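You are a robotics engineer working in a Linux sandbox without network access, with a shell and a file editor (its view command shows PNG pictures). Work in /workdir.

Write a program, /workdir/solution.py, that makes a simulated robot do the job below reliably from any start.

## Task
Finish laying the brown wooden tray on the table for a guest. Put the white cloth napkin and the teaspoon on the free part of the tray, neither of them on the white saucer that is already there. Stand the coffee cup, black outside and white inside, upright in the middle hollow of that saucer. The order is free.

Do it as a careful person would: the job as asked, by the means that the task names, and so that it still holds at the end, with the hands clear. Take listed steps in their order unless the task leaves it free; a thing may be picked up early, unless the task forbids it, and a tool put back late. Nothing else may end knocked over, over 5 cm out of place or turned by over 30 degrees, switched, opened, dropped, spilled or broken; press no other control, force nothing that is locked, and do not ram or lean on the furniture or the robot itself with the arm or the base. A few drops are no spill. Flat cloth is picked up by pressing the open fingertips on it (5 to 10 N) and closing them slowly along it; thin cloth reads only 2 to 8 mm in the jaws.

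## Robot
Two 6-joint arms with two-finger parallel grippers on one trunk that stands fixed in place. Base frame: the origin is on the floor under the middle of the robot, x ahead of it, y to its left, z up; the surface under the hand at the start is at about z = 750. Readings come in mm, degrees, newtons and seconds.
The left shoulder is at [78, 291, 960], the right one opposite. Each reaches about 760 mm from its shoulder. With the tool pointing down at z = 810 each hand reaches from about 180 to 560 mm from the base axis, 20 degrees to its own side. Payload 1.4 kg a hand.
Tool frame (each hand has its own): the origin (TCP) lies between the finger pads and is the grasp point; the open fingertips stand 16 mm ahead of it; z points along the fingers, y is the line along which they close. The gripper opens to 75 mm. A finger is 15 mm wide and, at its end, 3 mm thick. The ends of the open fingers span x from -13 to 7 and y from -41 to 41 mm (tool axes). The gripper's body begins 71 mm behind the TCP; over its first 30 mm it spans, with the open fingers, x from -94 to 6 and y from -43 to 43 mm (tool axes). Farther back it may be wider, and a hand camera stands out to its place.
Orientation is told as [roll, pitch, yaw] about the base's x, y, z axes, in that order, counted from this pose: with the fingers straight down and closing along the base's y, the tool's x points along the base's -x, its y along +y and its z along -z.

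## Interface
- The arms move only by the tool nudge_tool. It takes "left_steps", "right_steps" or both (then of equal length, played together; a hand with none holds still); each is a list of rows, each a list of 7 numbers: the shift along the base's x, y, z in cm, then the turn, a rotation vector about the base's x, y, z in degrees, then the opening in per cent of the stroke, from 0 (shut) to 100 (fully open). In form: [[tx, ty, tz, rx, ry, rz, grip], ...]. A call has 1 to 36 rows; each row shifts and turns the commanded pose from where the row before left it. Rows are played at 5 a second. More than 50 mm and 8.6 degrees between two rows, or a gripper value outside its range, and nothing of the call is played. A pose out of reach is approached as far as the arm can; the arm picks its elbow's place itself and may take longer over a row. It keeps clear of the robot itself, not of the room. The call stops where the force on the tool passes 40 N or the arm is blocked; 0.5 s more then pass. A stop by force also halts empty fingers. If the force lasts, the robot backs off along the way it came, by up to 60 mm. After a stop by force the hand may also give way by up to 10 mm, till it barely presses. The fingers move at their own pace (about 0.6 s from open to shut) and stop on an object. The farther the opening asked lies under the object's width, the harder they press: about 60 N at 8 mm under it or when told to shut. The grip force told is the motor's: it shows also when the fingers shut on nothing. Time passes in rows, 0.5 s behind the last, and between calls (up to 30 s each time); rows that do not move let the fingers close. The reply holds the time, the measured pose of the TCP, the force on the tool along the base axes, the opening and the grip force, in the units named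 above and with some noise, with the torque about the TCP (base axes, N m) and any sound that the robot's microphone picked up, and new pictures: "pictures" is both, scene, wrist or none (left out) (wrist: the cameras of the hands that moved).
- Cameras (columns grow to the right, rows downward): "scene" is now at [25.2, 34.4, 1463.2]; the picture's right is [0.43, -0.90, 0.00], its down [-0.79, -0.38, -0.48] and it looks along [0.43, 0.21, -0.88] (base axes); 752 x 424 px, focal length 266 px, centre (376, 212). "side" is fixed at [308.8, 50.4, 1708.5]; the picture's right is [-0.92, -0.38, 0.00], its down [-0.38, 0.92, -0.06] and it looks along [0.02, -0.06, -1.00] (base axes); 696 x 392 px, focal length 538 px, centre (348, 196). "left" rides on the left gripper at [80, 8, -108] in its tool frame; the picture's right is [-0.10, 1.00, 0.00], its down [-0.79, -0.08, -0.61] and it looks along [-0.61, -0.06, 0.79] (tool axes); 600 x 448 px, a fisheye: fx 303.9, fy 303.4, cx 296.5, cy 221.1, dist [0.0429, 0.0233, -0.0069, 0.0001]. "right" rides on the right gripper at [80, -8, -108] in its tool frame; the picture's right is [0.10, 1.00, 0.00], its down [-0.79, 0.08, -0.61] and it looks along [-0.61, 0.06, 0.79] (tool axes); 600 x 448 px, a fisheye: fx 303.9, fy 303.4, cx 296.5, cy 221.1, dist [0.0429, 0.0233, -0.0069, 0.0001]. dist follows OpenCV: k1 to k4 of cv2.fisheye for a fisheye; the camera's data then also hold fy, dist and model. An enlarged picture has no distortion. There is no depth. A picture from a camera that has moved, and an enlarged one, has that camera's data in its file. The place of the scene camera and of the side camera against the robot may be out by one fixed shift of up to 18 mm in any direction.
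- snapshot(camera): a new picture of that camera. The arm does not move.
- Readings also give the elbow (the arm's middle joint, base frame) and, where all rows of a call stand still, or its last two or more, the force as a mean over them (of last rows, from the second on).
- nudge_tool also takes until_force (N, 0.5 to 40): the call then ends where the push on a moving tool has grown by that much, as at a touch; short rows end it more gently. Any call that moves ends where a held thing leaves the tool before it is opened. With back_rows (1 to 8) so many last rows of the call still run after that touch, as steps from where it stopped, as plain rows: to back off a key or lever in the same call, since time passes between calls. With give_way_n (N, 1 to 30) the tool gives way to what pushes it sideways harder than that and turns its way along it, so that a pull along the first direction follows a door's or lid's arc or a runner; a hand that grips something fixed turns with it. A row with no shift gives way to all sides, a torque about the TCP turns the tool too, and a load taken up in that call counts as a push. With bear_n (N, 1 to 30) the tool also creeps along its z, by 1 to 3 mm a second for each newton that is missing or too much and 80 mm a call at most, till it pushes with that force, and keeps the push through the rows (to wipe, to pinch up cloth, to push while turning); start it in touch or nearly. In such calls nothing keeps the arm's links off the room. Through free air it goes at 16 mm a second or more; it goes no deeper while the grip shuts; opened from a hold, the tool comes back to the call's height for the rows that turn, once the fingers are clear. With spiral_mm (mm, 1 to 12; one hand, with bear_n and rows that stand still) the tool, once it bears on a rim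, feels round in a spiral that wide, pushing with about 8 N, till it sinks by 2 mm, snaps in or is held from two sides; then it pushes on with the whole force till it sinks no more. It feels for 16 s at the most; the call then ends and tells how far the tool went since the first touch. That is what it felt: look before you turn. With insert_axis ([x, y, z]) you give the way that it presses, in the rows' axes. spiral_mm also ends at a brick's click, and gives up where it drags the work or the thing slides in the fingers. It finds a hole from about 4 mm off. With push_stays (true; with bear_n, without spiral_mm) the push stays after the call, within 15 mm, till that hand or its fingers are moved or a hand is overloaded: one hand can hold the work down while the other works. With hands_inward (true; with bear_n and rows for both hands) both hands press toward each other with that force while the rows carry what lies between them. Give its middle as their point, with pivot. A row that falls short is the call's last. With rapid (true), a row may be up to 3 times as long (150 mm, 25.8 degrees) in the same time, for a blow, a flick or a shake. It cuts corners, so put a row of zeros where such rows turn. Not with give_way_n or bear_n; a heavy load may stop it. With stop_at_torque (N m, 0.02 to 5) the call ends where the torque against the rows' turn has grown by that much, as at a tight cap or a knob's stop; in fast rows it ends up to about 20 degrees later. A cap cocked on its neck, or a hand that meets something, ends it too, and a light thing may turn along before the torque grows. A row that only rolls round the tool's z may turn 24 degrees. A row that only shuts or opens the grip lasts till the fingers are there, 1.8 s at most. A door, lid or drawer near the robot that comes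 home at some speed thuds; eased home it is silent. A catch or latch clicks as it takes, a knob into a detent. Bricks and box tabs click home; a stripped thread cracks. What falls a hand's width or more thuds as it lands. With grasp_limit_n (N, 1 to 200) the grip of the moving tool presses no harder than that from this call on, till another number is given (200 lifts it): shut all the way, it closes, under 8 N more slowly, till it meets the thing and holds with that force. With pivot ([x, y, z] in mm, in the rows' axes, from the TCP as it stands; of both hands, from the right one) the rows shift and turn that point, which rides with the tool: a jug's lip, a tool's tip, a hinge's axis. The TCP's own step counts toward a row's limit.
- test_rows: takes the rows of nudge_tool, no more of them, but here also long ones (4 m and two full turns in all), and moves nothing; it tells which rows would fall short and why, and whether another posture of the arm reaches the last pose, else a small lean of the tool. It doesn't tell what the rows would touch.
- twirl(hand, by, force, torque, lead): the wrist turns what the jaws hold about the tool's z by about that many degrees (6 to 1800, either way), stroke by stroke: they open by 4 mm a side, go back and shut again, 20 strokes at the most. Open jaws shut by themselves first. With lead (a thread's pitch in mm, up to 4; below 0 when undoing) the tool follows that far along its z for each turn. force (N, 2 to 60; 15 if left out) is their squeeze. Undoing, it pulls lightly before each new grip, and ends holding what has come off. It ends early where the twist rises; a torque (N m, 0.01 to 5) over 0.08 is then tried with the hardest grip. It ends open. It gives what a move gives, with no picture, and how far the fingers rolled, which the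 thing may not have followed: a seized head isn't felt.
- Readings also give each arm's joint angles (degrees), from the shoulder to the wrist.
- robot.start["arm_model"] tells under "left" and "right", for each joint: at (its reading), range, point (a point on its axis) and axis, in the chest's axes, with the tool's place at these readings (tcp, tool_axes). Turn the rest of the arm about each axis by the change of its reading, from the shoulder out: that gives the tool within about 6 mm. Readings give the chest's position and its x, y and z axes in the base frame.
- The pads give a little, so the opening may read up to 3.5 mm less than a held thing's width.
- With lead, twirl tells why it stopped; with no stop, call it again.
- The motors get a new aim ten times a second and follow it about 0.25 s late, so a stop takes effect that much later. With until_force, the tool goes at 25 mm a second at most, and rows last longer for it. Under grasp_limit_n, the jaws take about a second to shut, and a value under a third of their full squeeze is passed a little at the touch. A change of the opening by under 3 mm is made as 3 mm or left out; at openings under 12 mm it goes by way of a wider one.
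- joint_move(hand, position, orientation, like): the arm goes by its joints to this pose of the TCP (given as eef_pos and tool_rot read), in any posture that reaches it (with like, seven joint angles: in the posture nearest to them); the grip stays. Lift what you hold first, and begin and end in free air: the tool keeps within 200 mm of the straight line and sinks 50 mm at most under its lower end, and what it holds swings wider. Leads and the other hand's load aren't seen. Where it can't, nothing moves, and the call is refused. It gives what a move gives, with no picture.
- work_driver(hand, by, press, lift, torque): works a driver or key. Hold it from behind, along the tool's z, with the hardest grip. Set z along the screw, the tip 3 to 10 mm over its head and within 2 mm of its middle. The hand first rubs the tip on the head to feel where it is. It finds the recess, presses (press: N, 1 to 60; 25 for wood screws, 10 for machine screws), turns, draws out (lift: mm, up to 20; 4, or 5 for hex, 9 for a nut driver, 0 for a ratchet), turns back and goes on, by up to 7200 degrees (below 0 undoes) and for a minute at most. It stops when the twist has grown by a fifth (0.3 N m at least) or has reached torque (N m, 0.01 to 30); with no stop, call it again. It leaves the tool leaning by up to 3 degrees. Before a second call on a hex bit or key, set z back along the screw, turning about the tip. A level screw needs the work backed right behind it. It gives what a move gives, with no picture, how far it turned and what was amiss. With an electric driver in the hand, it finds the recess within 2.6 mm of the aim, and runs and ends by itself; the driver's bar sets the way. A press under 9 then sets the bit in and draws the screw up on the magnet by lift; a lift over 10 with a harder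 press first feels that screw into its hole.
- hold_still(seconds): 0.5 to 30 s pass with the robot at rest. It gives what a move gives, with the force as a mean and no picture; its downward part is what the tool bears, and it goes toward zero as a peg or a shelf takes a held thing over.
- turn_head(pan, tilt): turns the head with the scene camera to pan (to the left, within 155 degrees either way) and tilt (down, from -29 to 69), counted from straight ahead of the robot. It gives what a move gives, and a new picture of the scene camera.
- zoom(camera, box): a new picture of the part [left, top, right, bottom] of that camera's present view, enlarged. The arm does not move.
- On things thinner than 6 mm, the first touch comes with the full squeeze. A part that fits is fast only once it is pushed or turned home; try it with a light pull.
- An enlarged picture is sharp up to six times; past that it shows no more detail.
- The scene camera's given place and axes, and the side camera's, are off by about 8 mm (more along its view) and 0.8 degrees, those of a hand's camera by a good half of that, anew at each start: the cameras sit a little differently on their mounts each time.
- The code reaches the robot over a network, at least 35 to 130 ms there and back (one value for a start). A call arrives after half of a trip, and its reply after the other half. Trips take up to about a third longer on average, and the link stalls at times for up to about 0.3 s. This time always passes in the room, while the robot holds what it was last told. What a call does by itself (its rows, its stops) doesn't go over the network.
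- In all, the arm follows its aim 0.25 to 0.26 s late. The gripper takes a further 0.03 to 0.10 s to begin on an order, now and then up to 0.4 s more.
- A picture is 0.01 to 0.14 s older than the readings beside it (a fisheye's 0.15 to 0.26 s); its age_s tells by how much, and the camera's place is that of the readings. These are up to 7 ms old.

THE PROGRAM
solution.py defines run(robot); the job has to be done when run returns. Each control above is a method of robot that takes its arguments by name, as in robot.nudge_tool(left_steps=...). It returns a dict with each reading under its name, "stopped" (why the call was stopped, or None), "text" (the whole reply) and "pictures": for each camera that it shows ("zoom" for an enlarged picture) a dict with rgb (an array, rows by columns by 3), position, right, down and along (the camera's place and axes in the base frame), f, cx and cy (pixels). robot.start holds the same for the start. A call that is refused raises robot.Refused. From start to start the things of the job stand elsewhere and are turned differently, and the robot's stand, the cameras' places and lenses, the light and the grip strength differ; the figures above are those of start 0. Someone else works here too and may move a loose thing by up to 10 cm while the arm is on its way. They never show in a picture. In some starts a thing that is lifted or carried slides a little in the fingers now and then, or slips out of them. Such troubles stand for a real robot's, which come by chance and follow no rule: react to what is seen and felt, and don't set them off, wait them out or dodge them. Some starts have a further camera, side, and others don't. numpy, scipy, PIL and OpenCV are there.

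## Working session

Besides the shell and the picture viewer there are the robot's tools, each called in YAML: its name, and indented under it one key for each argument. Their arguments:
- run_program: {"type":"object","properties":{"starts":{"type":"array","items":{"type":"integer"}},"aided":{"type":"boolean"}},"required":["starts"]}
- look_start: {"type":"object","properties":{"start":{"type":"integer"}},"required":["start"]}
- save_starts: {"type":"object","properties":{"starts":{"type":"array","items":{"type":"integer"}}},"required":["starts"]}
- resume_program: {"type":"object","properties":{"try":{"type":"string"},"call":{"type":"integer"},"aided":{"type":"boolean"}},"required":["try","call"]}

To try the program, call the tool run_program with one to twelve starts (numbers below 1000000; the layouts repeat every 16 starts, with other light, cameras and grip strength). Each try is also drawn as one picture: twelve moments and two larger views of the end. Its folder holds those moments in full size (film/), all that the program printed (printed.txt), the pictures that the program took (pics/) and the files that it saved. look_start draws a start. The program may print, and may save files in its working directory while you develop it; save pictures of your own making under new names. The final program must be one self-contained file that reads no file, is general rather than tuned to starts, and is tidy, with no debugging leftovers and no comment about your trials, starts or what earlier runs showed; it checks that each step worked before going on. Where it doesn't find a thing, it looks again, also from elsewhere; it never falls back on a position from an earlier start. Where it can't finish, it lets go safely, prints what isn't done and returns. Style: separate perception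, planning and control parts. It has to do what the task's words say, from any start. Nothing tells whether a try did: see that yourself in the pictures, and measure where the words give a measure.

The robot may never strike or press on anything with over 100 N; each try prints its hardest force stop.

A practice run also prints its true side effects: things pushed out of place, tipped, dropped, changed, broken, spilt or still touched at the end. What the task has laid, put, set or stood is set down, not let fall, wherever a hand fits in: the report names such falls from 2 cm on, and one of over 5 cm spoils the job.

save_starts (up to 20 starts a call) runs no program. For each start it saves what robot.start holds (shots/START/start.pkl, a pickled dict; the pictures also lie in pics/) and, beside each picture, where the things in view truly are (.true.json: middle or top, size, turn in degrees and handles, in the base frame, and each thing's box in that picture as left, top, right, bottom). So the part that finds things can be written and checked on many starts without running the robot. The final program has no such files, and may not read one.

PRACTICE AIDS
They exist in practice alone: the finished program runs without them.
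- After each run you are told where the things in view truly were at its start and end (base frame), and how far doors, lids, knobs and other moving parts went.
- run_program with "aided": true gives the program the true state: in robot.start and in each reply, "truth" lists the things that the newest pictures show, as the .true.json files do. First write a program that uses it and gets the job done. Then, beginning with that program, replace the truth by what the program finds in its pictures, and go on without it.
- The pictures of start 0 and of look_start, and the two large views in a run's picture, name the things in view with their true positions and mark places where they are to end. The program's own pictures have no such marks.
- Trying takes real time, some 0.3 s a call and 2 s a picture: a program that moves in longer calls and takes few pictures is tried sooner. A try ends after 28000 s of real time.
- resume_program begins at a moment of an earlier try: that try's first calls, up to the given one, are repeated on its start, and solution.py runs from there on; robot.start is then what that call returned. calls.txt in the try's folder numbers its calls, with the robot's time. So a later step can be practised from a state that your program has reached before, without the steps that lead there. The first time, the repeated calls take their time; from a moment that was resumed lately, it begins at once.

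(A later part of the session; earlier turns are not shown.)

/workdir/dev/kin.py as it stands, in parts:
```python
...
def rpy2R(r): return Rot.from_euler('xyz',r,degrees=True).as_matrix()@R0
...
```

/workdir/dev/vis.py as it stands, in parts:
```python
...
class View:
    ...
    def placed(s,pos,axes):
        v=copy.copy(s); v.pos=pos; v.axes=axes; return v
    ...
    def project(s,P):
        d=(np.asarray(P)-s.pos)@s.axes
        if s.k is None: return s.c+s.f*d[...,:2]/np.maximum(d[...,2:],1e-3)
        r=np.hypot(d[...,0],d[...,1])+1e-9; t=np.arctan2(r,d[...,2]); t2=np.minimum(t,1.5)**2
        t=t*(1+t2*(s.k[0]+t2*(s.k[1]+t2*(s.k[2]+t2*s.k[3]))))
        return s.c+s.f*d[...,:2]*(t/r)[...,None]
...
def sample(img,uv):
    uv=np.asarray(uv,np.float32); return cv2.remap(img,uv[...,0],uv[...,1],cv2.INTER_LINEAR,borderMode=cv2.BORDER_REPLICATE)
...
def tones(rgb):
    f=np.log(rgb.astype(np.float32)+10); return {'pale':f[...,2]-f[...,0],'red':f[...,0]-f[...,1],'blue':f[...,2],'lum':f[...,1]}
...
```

View /workdir/dev/t.png

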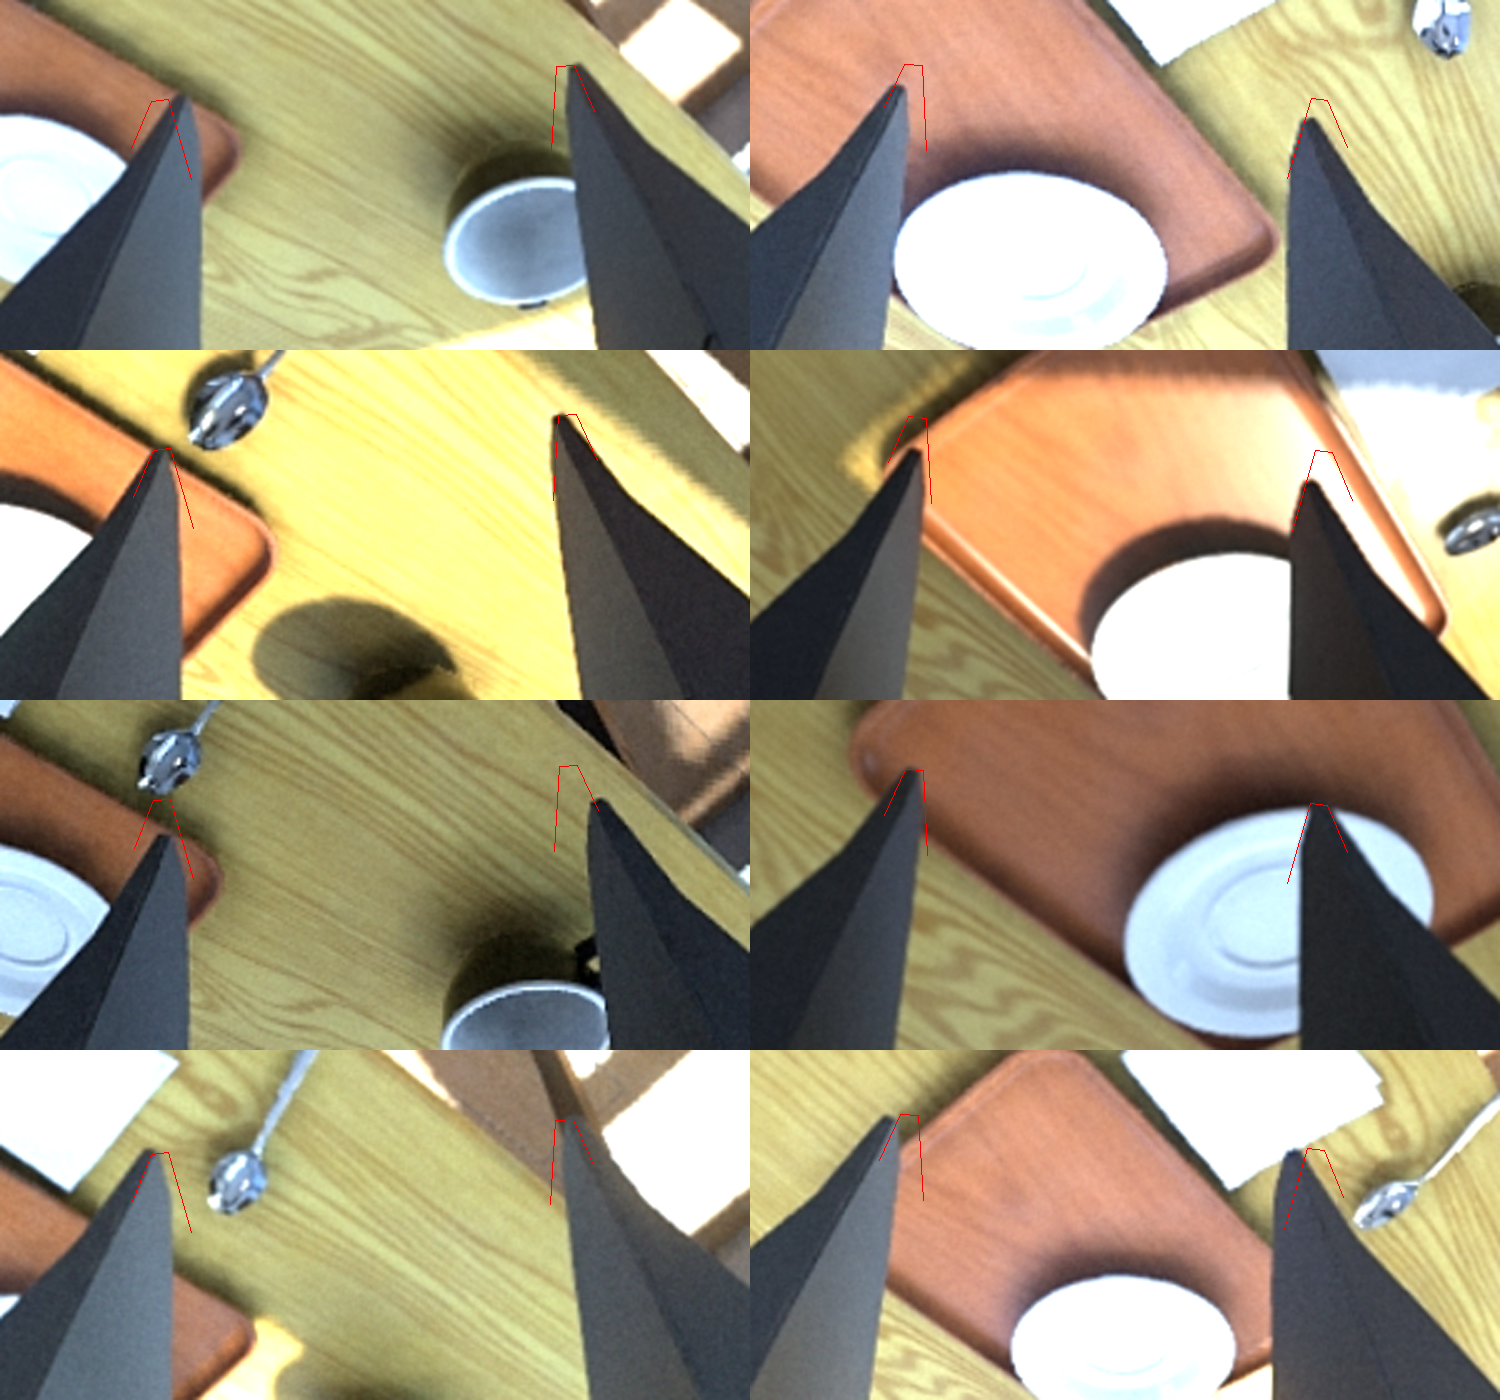

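```bash
cd /workdir; cat > dev/t5.py <<'E'
import pickle,sys,cv2; sys.path.insert(0,'dev')
from vis import *; from kin import *; from tile import tile
np.set_printoptions(precision=1,suppress=True,linewidth=170)
def model(m):
    P=np.array([[m[0],37.5,-20],[m[1],37.5,16],[m[2],37.5,16],[m[2],m[3],16],[m[4],m[5],-8],[m[6],m[7],-28]])
    t=np.concatenate([np.linspace(i+.1,i+.9,n) for i,n in enumerate((12,5,2,10,8))]); i=t.astype(int); f=(t-i)[:,None]
    Q=P[i]*(1-f)+P[i+1]*f; T=P[i+1]-P[i]; T/=np.linalg.norm(T,axis=1,keepdims=True)
    return np.vstack([Q,Q*[1,-1,1]]),np.vstack([T,-T*[1,-1,1]])
def outl(v,m):
    Q,T=model(m); uv=v.project(Q); d=v.project(Q+T*.5)-uv; d/=np.linalg.norm(d,axis=1,keepdims=True)
    return uv,np.stack([d[:,1],-d[:,0]],1)
m=np.array([-42,-8,7,40,0,48,-6,60.])
D=[]
for s in range(56):
    d=pickle.load(open(f'shots/{s}/start.pkl','rb'))
    for h in ('left','right'):
        v=View(d['pictures'][h]); R=rpy2R(d[h+'_tool_rot']); t=np.array(d[h+'_eef_pos'])
        v=v.placed(R.T@(v.pos-t),R.T@v.axes); T=tones(v.rgb); D.append([v,T['lum']-.5*T['pale'],np.zeros(3),0])
def coarse(v,f,m):
    f=cv2.GaussianBlur(f,(0,0),1.5); gy,gx=np.gradient(f); n=np.sqrt(gx**2+gy**2+.03**2); g=np.dstack([gx/n,gy/n])
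    Q,_=model(m); uv,N=outl(v,m); a=np.arange(-12,12.1,1.); X=np.stack(np.meshgrid(a,a,a),-1).reshape(-1,3)
    sc=(sample(g,v.project(Q[None]-X[:,None]))*N).sum(-1).mean(1); return X[sc.argmax()],sc.max()
for it in range(3):
    for d in D: d[2],d[3]=coarse(d[0],d[1],m)
    for reach in (5,3):
        E=[]
        for v,f,x,sc in D:
            uv,n=outl(v.placed(v.pos+x,v.axes),m); t=np.arange(-reach-3,reach+3.1,.25)
            g=ndimage.gaussian_filter1d(sample(np.exp(f),uv[:,None]+n[:,None]*t[None,:,None]),3,axis=1,order=1)[:,12:-12]
            E.append((uv+n*t[12:-12][g.argmax(1)][:,None],n))
        r1=lambda k,x,m:((outl(D[k][0].placed(D[k][0].pos+x,D[k][0].axes),m)[0]-E[k][0])*E[k][1]).sum(1)
        for _ in range(3):
            for k,d in enumerate(D): d[2]=least_squares(lambda x:r1(k,x,m),d[2],loss='cauchy',f_scale=.5).x
            mean=np.median([d[2] for d in D],0)
            for d in D: d[2]=d[2]-mean
            m0=m.copy(); r=least_squares(lambda mm:np.concatenate([r1(k,d[2],mm) for k,d in enumerate(D)]+[(mm-m0)*.3]),m,loss='cauchy',f_scale=.7); m=r.x
    X=np.array([d[2] for d in D]); print(m,mean,np.median(abs(r.fun)).round(2),X.std(0),abs(X).max(0),np.sort([d[3] for d in D]).round(2)[[0,1,2,5,20,56]]*100)
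E
time python3 dev/t5.py
```

```text
[-31.1  -5.1   6.1  40.9   6.9  44.1   8.   50.4] [-0.5 -0.5  1.2] 0.84 [4.2 3.5 4.9] [10.7 10.2 16.1] [56. 60. 61. 62. 70. 76.]
[-31.1  -5.1   5.9  41.    6.7  44.2   7.7  50.6] [-0.4 -0.5  1. ] 0.83 [4.2 3.5 4.9] [10.6 10.2 16. ] [76. 77. 77. 79. 86. 93.]
[-31.   -5.1   5.9  41.    6.7  44.3   7.8  50.5] [-0.4 -0.5  1. ] 0.83 [4.2 3.5 4.9] [10.7 10.2 16.1] [76. 77. 77. 79. 85. 93.]
real	1m48.102s
user	1m58.423s
sys	0m7.214s
```

```bash
cd /workdir && ls dev runs && wc -l dev/*.py
```

```text
dev:
base.py
cal.pkl
e1.py
e2.py
e3.py
e4.py
exp.py
kin.py
m_right.png
m_scene0.png
m_scene1.png
m_side.png
mk.sh
mont.py
reach.py
reach2.py
reg.py
showlog.py
summ.py
t.png
t1.py
t2.png
t2.py
t3.py
t4.py
t5.py
tile.py
vis.py

runs:
002_start0
003_start0
004_start1
004_start14
004_start2
004_start4
004_start5
004_start9
005_start1
006_start14
006_start2
006_start4
006_start5
006_start9
007_start0
008_start3
   50 dev/base.py
   36 dev/e1.py
   26 dev/e2.py
   17 dev/e3.py
   32 dev/e4.py
   47 dev/exp.py
   33 dev/kin.py
   19 dev/mont.py
   16 dev/reach.py
   22 dev/reach2.py
   76 dev/reg.py
    8 dev/showlog.py
   11 dev/summ.py
   12 dev/t1.py
   49 dev/t2.py
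   16 dev/t3.py
   12 dev/t4.py
   37 dev/t5.py
   14 dev/tile.py
   78 dev/vis.py
  611 total
```

```bash
cd /workdir && cat dev/kin.py dev/base.py dev/vis.py
```

```text
import numpy as np
from scipy.spatial.transform import Rotation as Rot
R0=np.diag([-1.,1.,-1.])
def rv(v): return Rot.from_rotvec(v).as_matrix()
def rpy2R(r): return Rot.from_euler('xyz',r,degrees=True).as_matrix()@R0
def R2rpy(R): return Rot.from_matrix(R@R0).as_euler('xyz',degrees=True)
class Kin:
    def __init__(s,start,hand):
        m=start['arm_model'][hand]
        s.idx=[i for i,a in enumerate(m['axis']) if np.linalg.norm(a)>.5]
        C=np.array(start['chest axes']).T; c=np.array(start['chest position'])
        s.q0=np.array(m['at'])[s.idx]; s.lim=np.array(m['range'])[s.idx]
        s.pt=np.array(m['point'])[s.idx]@C.T+c
        a=np.array(m['axis'])[s.idx]@C.T; s.ax=a/np.linalg.norm(a,axis=1)[:,None]
        s.p0=C@np.array(m['tcp'])+c; s.R0=Rot.from_matrix(C@np.array(m['tool_axes']).T).as_matrix()
    def fk(s,q):
        R=np.eye(3);t=np.zeros(3);P=[];A=[]
        for i in range(6):
            P.append(R@s.pt[i]+t);A.append(R@s.ax[i])
            r=rv(s.ax[i]*np.radians(q[i]-s.q0[i]))
            t=R@(s.pt[i]-r@s.pt[i])+t;R=R@r
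        return R@s.p0+t,R@s.R0,np.array(P),np.array(A)
    def ik(s,p,R,q=None,n=60):
        q=np.array(s.q0 if q is None else q,float)
        for _ in range(n):
            pp,RR,P,A=s.fk(q)
            e=np.r_[p-pp,200*Rot.from_matrix(R@RR.T).as_rotvec()]
            if np.linalg.norm(e)<.05:break
            J=np.vstack([np.cross(A,pp-P).T,200*A.T])
            dq=np.degrees(np.linalg.solve(J.T@J+25*np.eye(6),J.T@e))
            dq*=min(1,20/abs(dq).max())
            q=np.clip(q+dq,s.lim[:,0],s.lim[:,1])
        return q,np.linalg.norm(e)
import pickle, time, cv2
LOG=[]
def rec(tag,r):
    LOG.append((tag,r)); return r
def dump(): pickle.dump(LOG,open('log.pkl','wb'))
def pose(r,h): return np.array(r[h+'_eef_pos']),rpy2R(r[h+'_tool_rot'])
def rows_between(p0,Ra,p1,Rb,g,step=40,turn=7):
    w=Rot.from_matrix(Rb@Ra.T).as_rotvec(degrees=True); d=p1-p0
    n=int(max(1,np.ceil(np.linalg.norm(d)/step),np.ceil(np.linalg.norm(w)/turn)))
    return [[*(d/n/10),*(w/n),g] for _ in range(n)]
def short(r,h): return f"t={r['time']:.1f} p={r[h+'_eef_pos']} rot={r[h+'_tool_rot']} F={r[h+'_contact_force']} gap={r[h+'_finger_gap']} gf={r[h+'_grip_force']} stop={r['stopped']}"
def proj(c,P):
    d=np.atleast_2d(P)-c['position']; x=d@c['right'];y=d@c['down'];z=d@c['along']
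    if c.get('model')=='fisheye':
        r=np.hypot(x,y)+1e-9; t=np.arctan2(r,z); k=c['dist']; td=t*(1+k[0]*t**2+k[1]*t**4+k[2]*t**6+k[3]*t**8)
        return np.stack([c['cx']+c['f']*td*x/r,c['cy']+c['fy']*td*y/r],-1)
    return np.stack([c['cx']+c['f']*x/z,c['cy']+c['f']*y/z],-1)
def zoom_at(robot,cam,pic,P,rad):
    a=np.linspace(0,6.28,16); Q=np.array(P)+rad*np.stack([np.cos(a),np.sin(a),0*a],1)
    uv=proj(pic,Q); H,W=pic['rgb'].shape[:2]
    b=[max(0,uv[:,0].min()),max(0,uv[:,1].min()),min(W,uv[:,0].max()),min(H,uv[:,1].max())]
    return robot.zoom(camera=cam,box=[int(v) for v in b])
def truth(r):
    return {t['name']+('T' if 'top' in t and t['name']=='saucer' else ''):t for t in r['truth']}
def orient(yaw,tilt=0,tdir=0):
    ax=np.array([np.sin(np.radians(tdir)),-np.cos(np.radians(tdir)),0])
    return rv(ax*np.radians(tilt))@rv(np.radians([0,0,yaw]))@R0
def cup_grasp(c,phi,tilt,side,slope=5,rad=49):
    n=np.array([np.cos(phi),np.sin(phi),0]); t=np.array([-n[1],n[0],0])*side
    down=np.array([0,0,-1.])*np.cos(np.radians(slope))-n*np.sin(np.radians(slope))
    z=down*np.cos(tilt)+t*np.sin(tilt); x=-t*np.cos(tilt)+down*np.sin(tilt); y=np.cross(z,x)
    return c+rad*n,np.stack([x,y,z],1)
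def wrap(a,m=360): return (a+m/2)%m-m/2
BASE={'left':np.array([60,300.]),'right':np.array([60,-300.])}
def bearing(h,p): d=np.array(p[:2])-BASE[h]; return np.degrees(np.arctan2(d[1],d[0]))
class Dev:
    def __init__(s,robot):
        s.robot=robot; s.r=rec('start',robot.start); s.cmd={h:pose(s.r,h) for h in('left','right')}; s.g={'left':100,'right':100}; s.verbose=False
    def go(s,h,p,R=None,g=None,tag='',step=40,still=0,**k):
        if R is None: R=s.cmd[h][1]
        if g is not None: s.g[h]=g
        rows=rows_between(*s.cmd[h],np.array(p,float),R,s.g[h],step=step)+[[0]*6+[s.g[h]]]*still
        r=s.robot.nudge_tool(**{h+'_steps':rows},**k); s.cmd[h]=(np.array(p,float),R); s.r=r
        if s.verbose: print(tag,h,np.round(p),short(r,h))
        return rec(tag,r)
    def park(s):
        a=rows_between(*s.cmd['left'],np.array([300,450,1020.]),orient(30),100); b=rows_between(*s.cmd['right'],np.array([300,-450,1020.]),orient(-30),100)
        n=max(len(a),len(b)); z=[0]*6+[100]
        s.r=s.robot.nudge_tool(left_steps=a+[z]*(n-len(a)),right_steps=b+[z]*(n-len(b)))
        s.cmd={'left':(np.array([300,450,1020.]),orient(30)),'right':(np.array([300,-450,1020.]),orient(-30))}
import copy, numpy as np, cv2
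from scipy.spatial.transform import Rotation as Rot
from scipy.optimize import least_squares
def rv(v): return Rot.from_rotvec(v).as_matrix()
class View:
    def __init__(s,pic):
        s.rgb=np.asarray(pic['rgb']); s.pos=np.array(pic['position'],float)
        s.axes=Rot.from_matrix(np.column_stack([pic['right'],pic['down'],pic['along']])).as_matrix()
        s.f=np.array([pic['f'],pic.get('fy',pic['f'])],float); s.c=np.array([pic['cx'],pic['cy']],float)-.5
        s.k=np.array(pic['dist']) if pic.get('model')=='fisheye' else None
    def placed(s,pos,axes):
        v=copy.copy(s); v.pos=pos; v.axes=axes; return v
    def nudged(s,x,about=None):
        R=rv(np.radians(x[3:6])); a=s.pos if about is None else about
        return s.placed(a+R@(s.pos-a)+x[:3],R@s.axes)
    def project(s,P):
        d=(np.asarray(P)-s.pos)@s.axes
        if s.k is None: return s.c+s.f*d[...,:2]/np.maximum(d[...,2:],1e-3)
        r=np.hypot(d[...,0],d[...,1])+1e-9; t=np.arctan2(r,d[...,2]); t2=np.minimum(t,1.5)**2
        t=t*(1+t2*(s.k[0]+t2*(s.k[1]+t2*(s.k[2]+t2*s.k[3]))))
        return s.c+s.f*d[...,:2]*(t/r)[...,None]
    def rays(s,uv):
        m=(np.asarray(uv,float)-s.c)/s.f
        if s.k is None: d=np.concatenate([m,np.ones_like(m[...,:1])],-1); d/=np.linalg.norm(d,axis=-1,keepdims=True)
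        else:
            td=np.linalg.norm(m,axis=-1,keepdims=True)+1e-9; t=td.copy()
            for _ in range(8):
                t2=t*t; t=td/(1+t2*(s.k[0]+t2*(s.k[1]+t2*(s.k[2]+t2*s.k[3]))))
            d=np.concatenate([m/td*np.sin(t),np.cos(t)],-1)
        return d@s.axes.T
    def on_plane(s,uv,z):
        d=s.rays(uv); return s.pos+d*((z-s.pos[2])/np.minimum(d[...,2:],-1e-3))
def sample(img,uv):
    uv=np.asarray(uv,np.float32); return cv2.remap(img,uv[...,0],uv[...,1],cv2.INTER_LINEAR,borderMode=cv2.BORDER_REPLICATE)
def inside(v,uv,m=2):
    h,w=v.rgb.shape[:2]; return (uv[...,0]>m)&(uv[...,0]<w-1-m)&(uv[...,1]>m)&(uv[...,1]<h-1-m)
def grid(x0,y0,nx,ny,res,z):
    X,Y=np.meshgrid(x0+res*np.arange(nx),y0+res*np.arange(ny)); return np.stack([X,Y,np.full_like(X,z,dtype=float)],-1)
def circle(c,r,n=90):
    a=np.linspace(0,2*np.pi,n,endpoint=False); return np.asarray(c)+r*np.stack([np.cos(a),np.sin(a),0*a],1)
def rrect(c,yaw,L,W,rad,step=6):
    pts=[]
    for k,(sx,sy) in enumerate(((1,1),(-1,1),(-1,-1),(1,-1))):
        cc=np.array([sx*(L/2-rad),sy*(W/2-rad)]); a=np.linspace(k*np.pi/2,(k+1)*np.pi/2,12)
        pts.append(cc+rad*np.stack([np.cos(a),np.sin(a)],1))
    p=np.vstack(pts+[pts[0][:1]]); d=np.r_[0,np.cumsum(np.linalg.norm(np.diff(p,axis=0),axis=1))]
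    t=np.linspace(0,d[-1],160,endpoint=False); p=np.stack([np.interp(t,d,p[:,0]),np.interp(t,d,p[:,1]),0*t],1)
    return np.asarray(c)+p@rv([0,0,np.radians(yaw)]).T
from scipy import fft, ndimage
def tones(rgb):
    f=np.log(rgb.astype(np.float32)+10); return {'pale':f[...,2]-f[...,0],'red':f[...,0]-f[...,1],'blue':f[...,2],'lum':f[...,1]}
def normals(p):
    t=np.roll(p,-1,0)-np.roll(p,1,0); n=np.stack([t[:,1],-t[:,0]],1); n/=np.linalg.norm(n,axis=1,keepdims=True)+1e-9
    return n*np.sign(np.sum(p[:,0]*t[:,1]-p[:,1]*t[:,0]))
def match_shape(feat,valid,res,outline,yaws,soft,blur):
    f=cv2.GaussianBlur(feat,(0,0),blur/res); gy,gx=np.gradient(f); g=(gx+1j*gy)*blur/res*2.5
    g=(g/np.sqrt(abs(g)**2+soft**2)*valid).astype(np.complex64)
    pad=int(np.abs(outline).max()*1.5/res); shp=[fft.next_fast_len(n+pad) for n in g.shape]; G=fft.fft2(g,shp)
    n=normals(outline[:,:2]); pc=(outline[:,0]+1j*outline[:,1])/res; nc=-(n[:,0]+1j*n[:,1])/len(n)
    best=np.full(g.shape,-1,np.float32); ang=np.zeros(g.shape,np.float32)
    for y in yaws:
        e=np.exp(1j*np.radians(y)); T=np.zeros(shp,np.complex64); p=pc*e
        np.add.at(T,(np.rint(p.imag).astype(int),np.rint(p.real).astype(int)),nc*e)
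        s=fft.ifft2(G*np.conj(fft.fft2(T))).real[:g.shape[0],:g.shape[1]]
        m=s>best; best[m]=s[m]; ang[m]=y
    return best,ang
def silhouette(v,P,tube):
    uv=v.project(P); n=normals(uv); sc=v.f[0]/np.maximum(((P-v.pos)@v.axes[:,2]) if v.k is None else np.linalg.norm(P-v.pos,axis=1),1)
    if v.k is None: sc=sc*np.sqrt(1+(((uv-v.c)/v.f*n).sum(1))**2)
    return uv+n*(tube*sc)[:,None],n,sc
def trace(v,feat,P,tube,reach):
    uv,n,sc=silhouette(v,P,tube); m=int(np.ceil(reach*np.median(sc)))+3; t=np.arange(-m,m+.1,.5)
    prof=sample(feat,uv[:,None]+n[:,None]*t[None,:,None]); tg=np.stack([-n[:,1],n[:,0]],1)
    for k in (-1.5,1.5): prof=prof+sample(feat,uv[:,None]+n[:,None]*t[None,:,None]+k*tg[:,None])
    d=-ndimage.gaussian_filter1d(prof/3,2.0,axis=1,order=1)*5
    w=d*np.exp(-.5*(t/(m*.9))**2); i=np.clip(w.argmax(1),1,len(t)-2); r=np.arange(len(i))
    a,b,c=d[r,i-1],d[r,i],d[r,i+1]; off=t[i]+.5*np.clip(.5*(a-c)/np.minimum(a-2*b+c,-1e-6),-1,1)
    e=uv+n*off[:,None]; return e,n,np.where(inside(v,e,3),b,0),sc
```

```bash
cd /workdir && cat dev/reg.py dev/exp.py dev/mk.sh dev/e3.py dev/e4.py
```

```text
from vis import *
def grain(img,valid,res):
    w=valid.astype(np.float32)
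    def blur(a,s): return cv2.GaussianBlur(a*w,(0,0),s/res)/np.maximum(cv2.GaussianBlur(w,(0,0),s/res),1e-3)
    d=blur(img,max(.9,.6*res))-blur(img,4.0)
    return d/np.sqrt(blur(d*d,5.0)+.006**2)*w
def finger_mask(shape,gap):
    m=np.ones(shape,np.uint8); h=gap*1.05
    for s in (-1,1):
        x=300+s*h
        cv2.fillPoly(m,[np.int32([[x-s*28,160],[x+s*28,160],[x+s*150,300],[x+s*150,448],[x-s*28,448]])],0)
    m[305:]=0
    return m
class Map:
    def __init__(s,views,res=1.0):
        s.o=np.array([130.,-480.]); s.res=res; G=grid(*s.o,int(800/res),int(1000/res),res,750)
        s.img=np.zeros(G.shape[:2],np.float32); best=np.zeros(G.shape[:2],np.float32); s.rgb=np.zeros(G.shape[:2]+(3,),np.uint8)
        for v in views:
            uv=v.project(G); ok=inside(v,uv); g=grain(sample(tones(v.rgb)['lum'],uv),ok,res)
            q=np.minimum(cv2.distanceTransform(ok.astype(np.uint8),cv2.DIST_L2,3),8)*v.f[0]; m=q>best
            s.img[m]=g[m]; best[m]=q[m]; s.rgb[m]=sample(v.rgb,uv)[m]
        s.valid=best>0
def patches(M,v,lum,mask,res,half,reach,pitch):
    k=int(round(res/M.res)); ref=M.img if k==1 else cv2.GaussianBlur(M.img,(0,0),.5*k)[::k,::k]
    G=grid(*M.o,ref.shape[1],ref.shape[0],res,750); d=G-v.pos; dist=np.linalg.norm(d,axis=-1); uv=v.project(G)
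    ok=inside(v,uv,4)&(sample(mask,uv)>0)&(dist*dist/(-d[...,2])/v.f[0]<4.0)&(d@v.axes[:,2]>0)
    g=grain(sample(lum,uv),ok,res); h=int(half/res); r=int(reach/res); refp=np.pad(ref,r)
    cover=cv2.blur(ok.astype(np.float32),(2*h+1,2*h+1)); P=[];C=[]; st=int(pitch/res)
    for y in range(h,g.shape[0]-h,st):
        for x in range(h,g.shape[1]-h,st):
            if cover[y,x]>.85:
                c=cv2.matchTemplate(refp[y-h:y+h+1+2*r,x-h:x+h+1+2*r],g[y-h:y+h+1,x-h:x+h+1],cv2.TM_CCORR)/(2*h+1)**2
                P.append(G[y,x]);C.append(c)
    return np.array(P),np.array(C),g
def shifts(v,P,X,about):
    R=Rot.from_rotvec(np.radians(X[:,3:])).as_matrix(); pos=about+R@(v.pos-about)+X[:,:3]
    d=np.einsum('kij,nj->kni',R,P-v.pos); Q=pos[:,None]+d*((750-pos[:,2])[:,None]/np.minimum(d[...,2],-1))[...,None]
    return (Q-P)[...,:2]
def register(M,v,gap,tcp,sig=(15,8,3.5),show=None):
    lum=tones(v.rgb)['lum']; mask=finger_mask(lum.shape,gap); rng=np.random.default_rng(0)
    res=2.0; reach=60
    P,C,g=patches(M,v,lum,mask,res,18,reach,20)
    if len(P)<6: return None
    C=np.maximum(C,0)**2; r=int(reach/res); w=int(2.2*sig[0]/res)
    X=rng.normal(size=(1200,6))*[0,0,sig[1],sig[2],sig[2],sig[2]]; X[0]=0
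    Cp=np.pad(C,((0,0),(2*w+1,2*w+1),(2*w+1,2*w+1))); W=np.lib.stride_tricks.sliding_window_view(Cp,(2*w+1,2*w+1),axis=(1,2)); n=np.arange(len(P))
    def sweep(X):
        S=np.clip(np.rint(shifts(v,P,X,tcp)/res).astype(int)+r+w+1,0,W.shape[1]-1); out=[]
        for x,s in zip(X,S):
            a=W[n,s[:,1],s[:,0]].mean(0); j,i=np.unravel_index(a.argmax(),a.shape); out.append([(i-w)*res,(j-w)*res,*x[2:],a[j,i]])
        return np.array(out)
    O=sweep(X)
    for sc in (.35,.15):
        top=O[np.argsort(-O[:,6])[:10],:6].copy(); top[:,:2]=0
        O=np.vstack([O,sweep(np.repeat(top,25,0)+rng.normal(size=(250,6))*sc*np.array([0,0,sig[1],sig[2],sig[2],sig[2]]))])
    x=O[O[:,6].argmax(),:6]; v1=v.nudged(x,tcp); first=O[:,6].max()
    for reach in (8,4,3):
        P,C,g=patches(M,v1,lum,mask,1.0,12,reach,12)
        if len(P)<6: return None
        A=[];B=[];Q=[]
        for p,c in zip(P,C):
            j,i=np.unravel_index(c[1:-1,1:-1].argmax(),(2*reach-1,)*2); b=c[j:j+3,i:i+3].astype(float)
            H=-np.array([[b[1,0]-2*b[1,1]+b[1,2],(b[2,2]+b[0,0]-b[0,2]-b[2,0])/4],[0,b[0,1]-2*b[1,1]+b[2,1]]]); H[1,0]=H[0,1]
            e,U=np.linalg.eigh(H)
            if b[1,1]<.3 or e[1]<=0: continue
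            e=np.maximum(e,1e-3); gr=np.array([b[1,2]-b[1,0],b[2,1]-b[0,1]])/2
            off=np.clip(U@(U.T@gr/np.maximum(e,.02)),-1,1)
            Q.append(p);B.append(np.array([i+1-reach,j+1-reach])+off);A.append((U*np.sqrt(e/.15)).T*b[1,1])
        if len(Q)<6: return None
        A,B,Q=map(np.array,(A,B,Q))
        f=lambda x: np.r_[np.einsum('nij,nj->ni',A,shifts(v1,Q,x[None],tcp)[0]-B).ravel(),x*.02]
        s=least_squares(f,np.zeros(6),loss='cauchy',f_scale=.1*reach); v1=v1.nudged(s.x,tcp)
    e=np.linalg.norm(s.fun[:-6].reshape(-1,2),axis=1); good=int((e<.5).sum())
    cov=np.sqrt(np.diag(np.linalg.inv(s.jac.T@s.jac)))*.5
    if show is not None: show.append(g)
    return v1,first,good,len(P),cov
M0=np.array([305.2,221.6,762.5,30.7,76.9,776.3,50.0,816.8])
def cup_xy(T):
    y=np.radians(T['coffee cup']['yaw']); return np.array(T['coffee cup']['centre'][:2])-14.5*np.array([np.cos(y),np.sin(y)])
def find(v,tone,z,outline,yaws,res=3,soft=.12,blur=3):
    G=grid(150,-450,int(700/res),int(950/res),res,z); uv=v.project(G)
    f=sample(cv2.GaussianBlur(tones(v.rgb)[tone],(0,0),.8),uv); s,a=match_shape(f,inside(v,uv),res,outline,yaws,soft,blur)
    i=np.unravel_index(s.argmax(),s.shape); return G[i]
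def truth_cal(V,T):
    c=cup_xy(T); C=[('red',rrect(T['tray']['top'][:2]+[M0[2]],46,M0[0],M0[1],M0[3]),1.0),('pale',circle(T['saucerT']['top'][:2]+[M0[5]],M0[4]),2.0),('pale',circle([*c,M0[7]],M0[6]),2.5)]
    x=np.zeros(6); x[:2]=np.array(T['saucerT']['top'][:2])-find(V[0],'pale',775,circle([0,0,0],77.5),[0])[:2]
    F=[tones(v.rgb) for v in V]
    for reach in (14,8,4,2):
        E=[[trace(v.nudged(x),f[t],P,tube,reach) for t,P,tube in C] for v,f in zip(V,F)]
        def res(p):
            return np.concatenate([(((silhouette(v.nudged(p),P,tube)[0]-e)*n).sum(1)/sc)[st>.06] for v,Ev in zip(V,E) for (t,P,tube),(e,n,st,sc) in zip(C,Ev)]+[p*.03])
        x=least_squares(res,x,loss='cauchy',f_scale=reach/6).x
    return x
class X(Dev):
    def survey(s):
        s.park(); r=rec('head',s.robot.turn_head(pan=3,tilt=58)); s.sc=r['pictures']['scene']; s.T=truth(r)
        V=[View(rec('z_all',zoom_at(s.robot,'scene',s.sc,[480,30,750],400))['pictures']['zoom'])]
        for c in ([620,230],[620,-180],[330,170],[330,-170]): V.append(View(rec('z_tile',zoom_at(s.robot,'scene',s.sc,c+[750],200))['pictures']['zoom']))
        s.cal=truth_cal(V,s.T); s.M=Map([v.nudged(s.cal) for v in V]); s.err={h:(np.zeros(3),np.eye(3)) for h in s.cmd}
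    def now(s): s.T.update(truth(s.robot.snapshot(camera='side'))); return s.T
    def true(s,h):
        p,R=pose(s.r,h); return p+s.err[h][0],s.err[h][1]@R
    def to(s,h,p,R=None,n=0,**k):
        R=s.err[h][1]@s.cmd[h][1] if R is None else R
        pr=np.array(p)-s.err[h][0]; Rr=s.err[h][1].T@R
        r=s.go(h,pr,Rr,**k)
        for _ in range(n):
            e=pr-pose(s.r,h)[0]
            if np.linalg.norm(e)<1.2: break
            r=s.go(h,s.cmd[h][0]+e,**k)
        return r
    def locate(s,h):
        s.go(h,s.cmd[h][0]); r=rec('loc',s.robot.snapshot(camera=h)); v=View(r['pictures'][h]); tcp=pose(s.r,h)[0]
        o=register(s.M,v,s.r[h+'_finger_gap'],tcp); R=o[0].axes@v.axes.T; dp=o[0].pos+R@(tcp-v.pos)-tcp
        s.err[h]=(dp,R); print('loc',np.round(dp,1),np.round(Rot.from_matrix(R).as_rotvec(degrees=True),1),o[2],o[3])
    def rows(s,h,rows,tag='',**k):
        s.r=rec(tag,s.robot.nudge_tool(**{h+'_steps':rows},**k)); s.g[h]=rows[-1][6]; s.cmd[h]=pose(s.r,h)
        print(tag,np.round(s.true(h)[0],1),short(s.r,h)); return s.r
    def shot(s,tag,P,rad=110): rec(tag,zoom_at(s.robot,'scene',s.sc,P,rad))
    def peek(s,tag,h): rec(tag,s.robot.snapshot(camera=h))
def run(robot):
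    try: main(robot)
    finally: dump()
cd /workdir; cat dev/kin.py dev/base.py dev/vis.py dev/reg.py dev/exp.py $1 | grep -v '^from vis' > solution.py; python3 -m py_compile solution.py
def main(robot):
    D=X(robot); D.survey(); T=D.T; h='right'
    nap=np.array(T['cloth napkin']['centre']); tr=np.array(T['tray']['top']); u=np.array([.695,.719,0]); v=np.array([-.719,.695,0])
    R=orient(46)
    D.go('left',[330,200,860],orient(-100,45,-100))
    D.to(h,[nap[0],nap[1],880],R); D.locate(h)
    D.to(h,[nap[0],nap[1],785],R,n=2,pictures='wrist',tag='p_hover')
    D.rows(h,[[0,0,0,0,0,0,100]]*4,tag='p_bear',bear_n=7,pictures='wrist'); D.peek('p_l','left')
    D.rows(h,[[0,0,0,0,0,0,g] for g in np.linspace(95,0,20)],tag='p_close',bear_n=7,pictures='wrist'); D.peek('p_l','left')
    D.rows(h,[[0,0,1,0,0,0,0]]*7,tag='p_lift',pictures='wrist'); D.peek('p_l','left'); print(D.now()['cloth napkin'])
    g=tr-80*u-35*v
    D.to(h,[g[0],g[1],840],R,n=1,pictures='wrist',tag='p_over'); D.peek('p_l','left')
    D.to(h,[g[0],g[1],780],R,step=10,pictures='wrist',tag='p_down'); D.peek('p_l','left')
    D.rows(h,[[0,0,0,0,0,0,0]]*3,tag='p_bear',bear_n=3)
    D.rows(h,[[0,0,0,0,0,0,g] for g in np.linspace(10,100,10)],tag='p_open',pictures='wrist')
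    D.rows(h,[[0,0,2,0,0,0,100]]*6,tag='p_up',pictures='wrist')
    D.park(); D.shot('p_end',tr,180); print(g,D.now()['cloth napkin'])
def main(robot):
    D=X(robot); D.survey(); T=D.T; h='left'
    tr=np.array(T['tray']['top']); u=np.array([.695,.719,0]); v=np.array([-.719,.695,0]); sa=np.array(T['saucerT']['top'])
    def st(n): t=D.now()[n]; print('   ',n,t['centre'],t['yaw'],t['tilt'],t['foot_top_z'], cup_xy(D.T).round(1) if 'cup' in n else '')
    def down(h,dz,n,tag): 
        r=D.go(h,D.cmd[h][0]-[0,0,dz],step=dz/n+.01,tag=tag,pictures='wrist'); print(tag,np.round(D.true(h)[0],1),'lag',np.round(pose(r,h)[0]-D.cmd[h][0],1),r[h+'_contact_force'])
    sp=np.array(T['teaspoon']['handles'][0]); b=bearing(h,sp); y=b+wrap(T['teaspoon']['yaw']-b,180); R=orient(y)
    D.to(h,[sp[0],sp[1],860],R,g=45); D.locate(h); T=D.now(); sp=np.array(T['teaspoon']['handles'][0]);y=b+wrap(T['teaspoon']['yaw']-b,180); R=orient(y)
    D.to(h,[sp[0],sp[1],785],R,n=2,step=20)
    for i in range(3): down(h,9,3,'q_down')
    D.go(h,D.cmd[h][0],g=20); r=D.go(h,D.cmd[h][0],g=0,still=2,pictures='wrist',tag='p_shut'); print(short(r,h)); st('teaspoon')
    D.to(h,[sp[0],sp[1],830],R,step=15,pictures='wrist',tag='p_lift'); st('teaspoon')
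    g=tr-45*u+62*v; R2=orient(46,20,bearing(h,g))
    D.to(h,[g[0],g[1],830],R2,pictures='wrist',tag='p_over'); D.locate(h); st('teaspoon')
    D.to(h,[g[0],g[1],790],R2,n=2,step=15)
    for i in range(3): down(h,9,3,'q_down')
    st('teaspoon'); D.go(h,D.cmd[h][0],g=35,still=2,pictures='wrist',tag='p_open'); st('teaspoon')
    D.to(h,[g[0],g[1],900],R2,step=20); st('teaspoon'); print('goal',g)
    c=cup_xy(D.now()); p,R=cup_grasp(np.array([*c,811]),np.radians(bearing(h,c)+120),np.radians(45),-1)
    D.to(h,p+[-20,0,90],R,g=55); D.locate(h); c=cup_xy(D.now()); p,R=cup_grasp(np.array([*c,811]),np.radians(bearing(h,c)+120),np.radians(45),-1)
    D.to(h,p+[0,0,45],R,n=1); D.to(h,p,R,n=2,step=15); D.peek('p_cup',h); st('coffee cup')
    r=D.rows(h,[[0]*6+[g] for g in (45,35,25,15,0,0,0)],tag='p_shut',pictures='wrist'); st('coffee cup')
    D.to(h,p+[0,0,45],R,step=10,n=1,pictures='wrist',tag='q_lift'); print(np.round(D.true(h)[0]-p,1),short(D.r,h)); st('coffee cup')
    p2,R2=cup_grasp(np.array([*sa[:2],822]),np.radians(bearing(h,sa)+120),np.radians(45),-1)
    D.to(h,p2+[0,0,34],R2,step=25,n=1); st('coffee cup'); D.peek('p_over',h); D.shot('p_sc',sa+[0,0,40],130)
    D.go(h,D.cmd[h][0]-[0,0,20],step=5)
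    for i in range(3):
        e=sa[:2]-cup_xy(D.now()); D.go(h,D.cmd[h][0]+[*e,0]); st('coffee cup')
    for i in range(3): down(h,9,3,'q_down'); st('coffee cup')
    D.rows(h,[[0]*6+[g] for g in (10,15,20,30,45,45)],tag='p_open',pictures='wrist'); st('coffee cup')
    D.go(h,D.cmd[h][0]+[0,0,80],step=15); st('coffee cup'); print(sa)
    D.park(); D.shot('p_end',tr,180)
```

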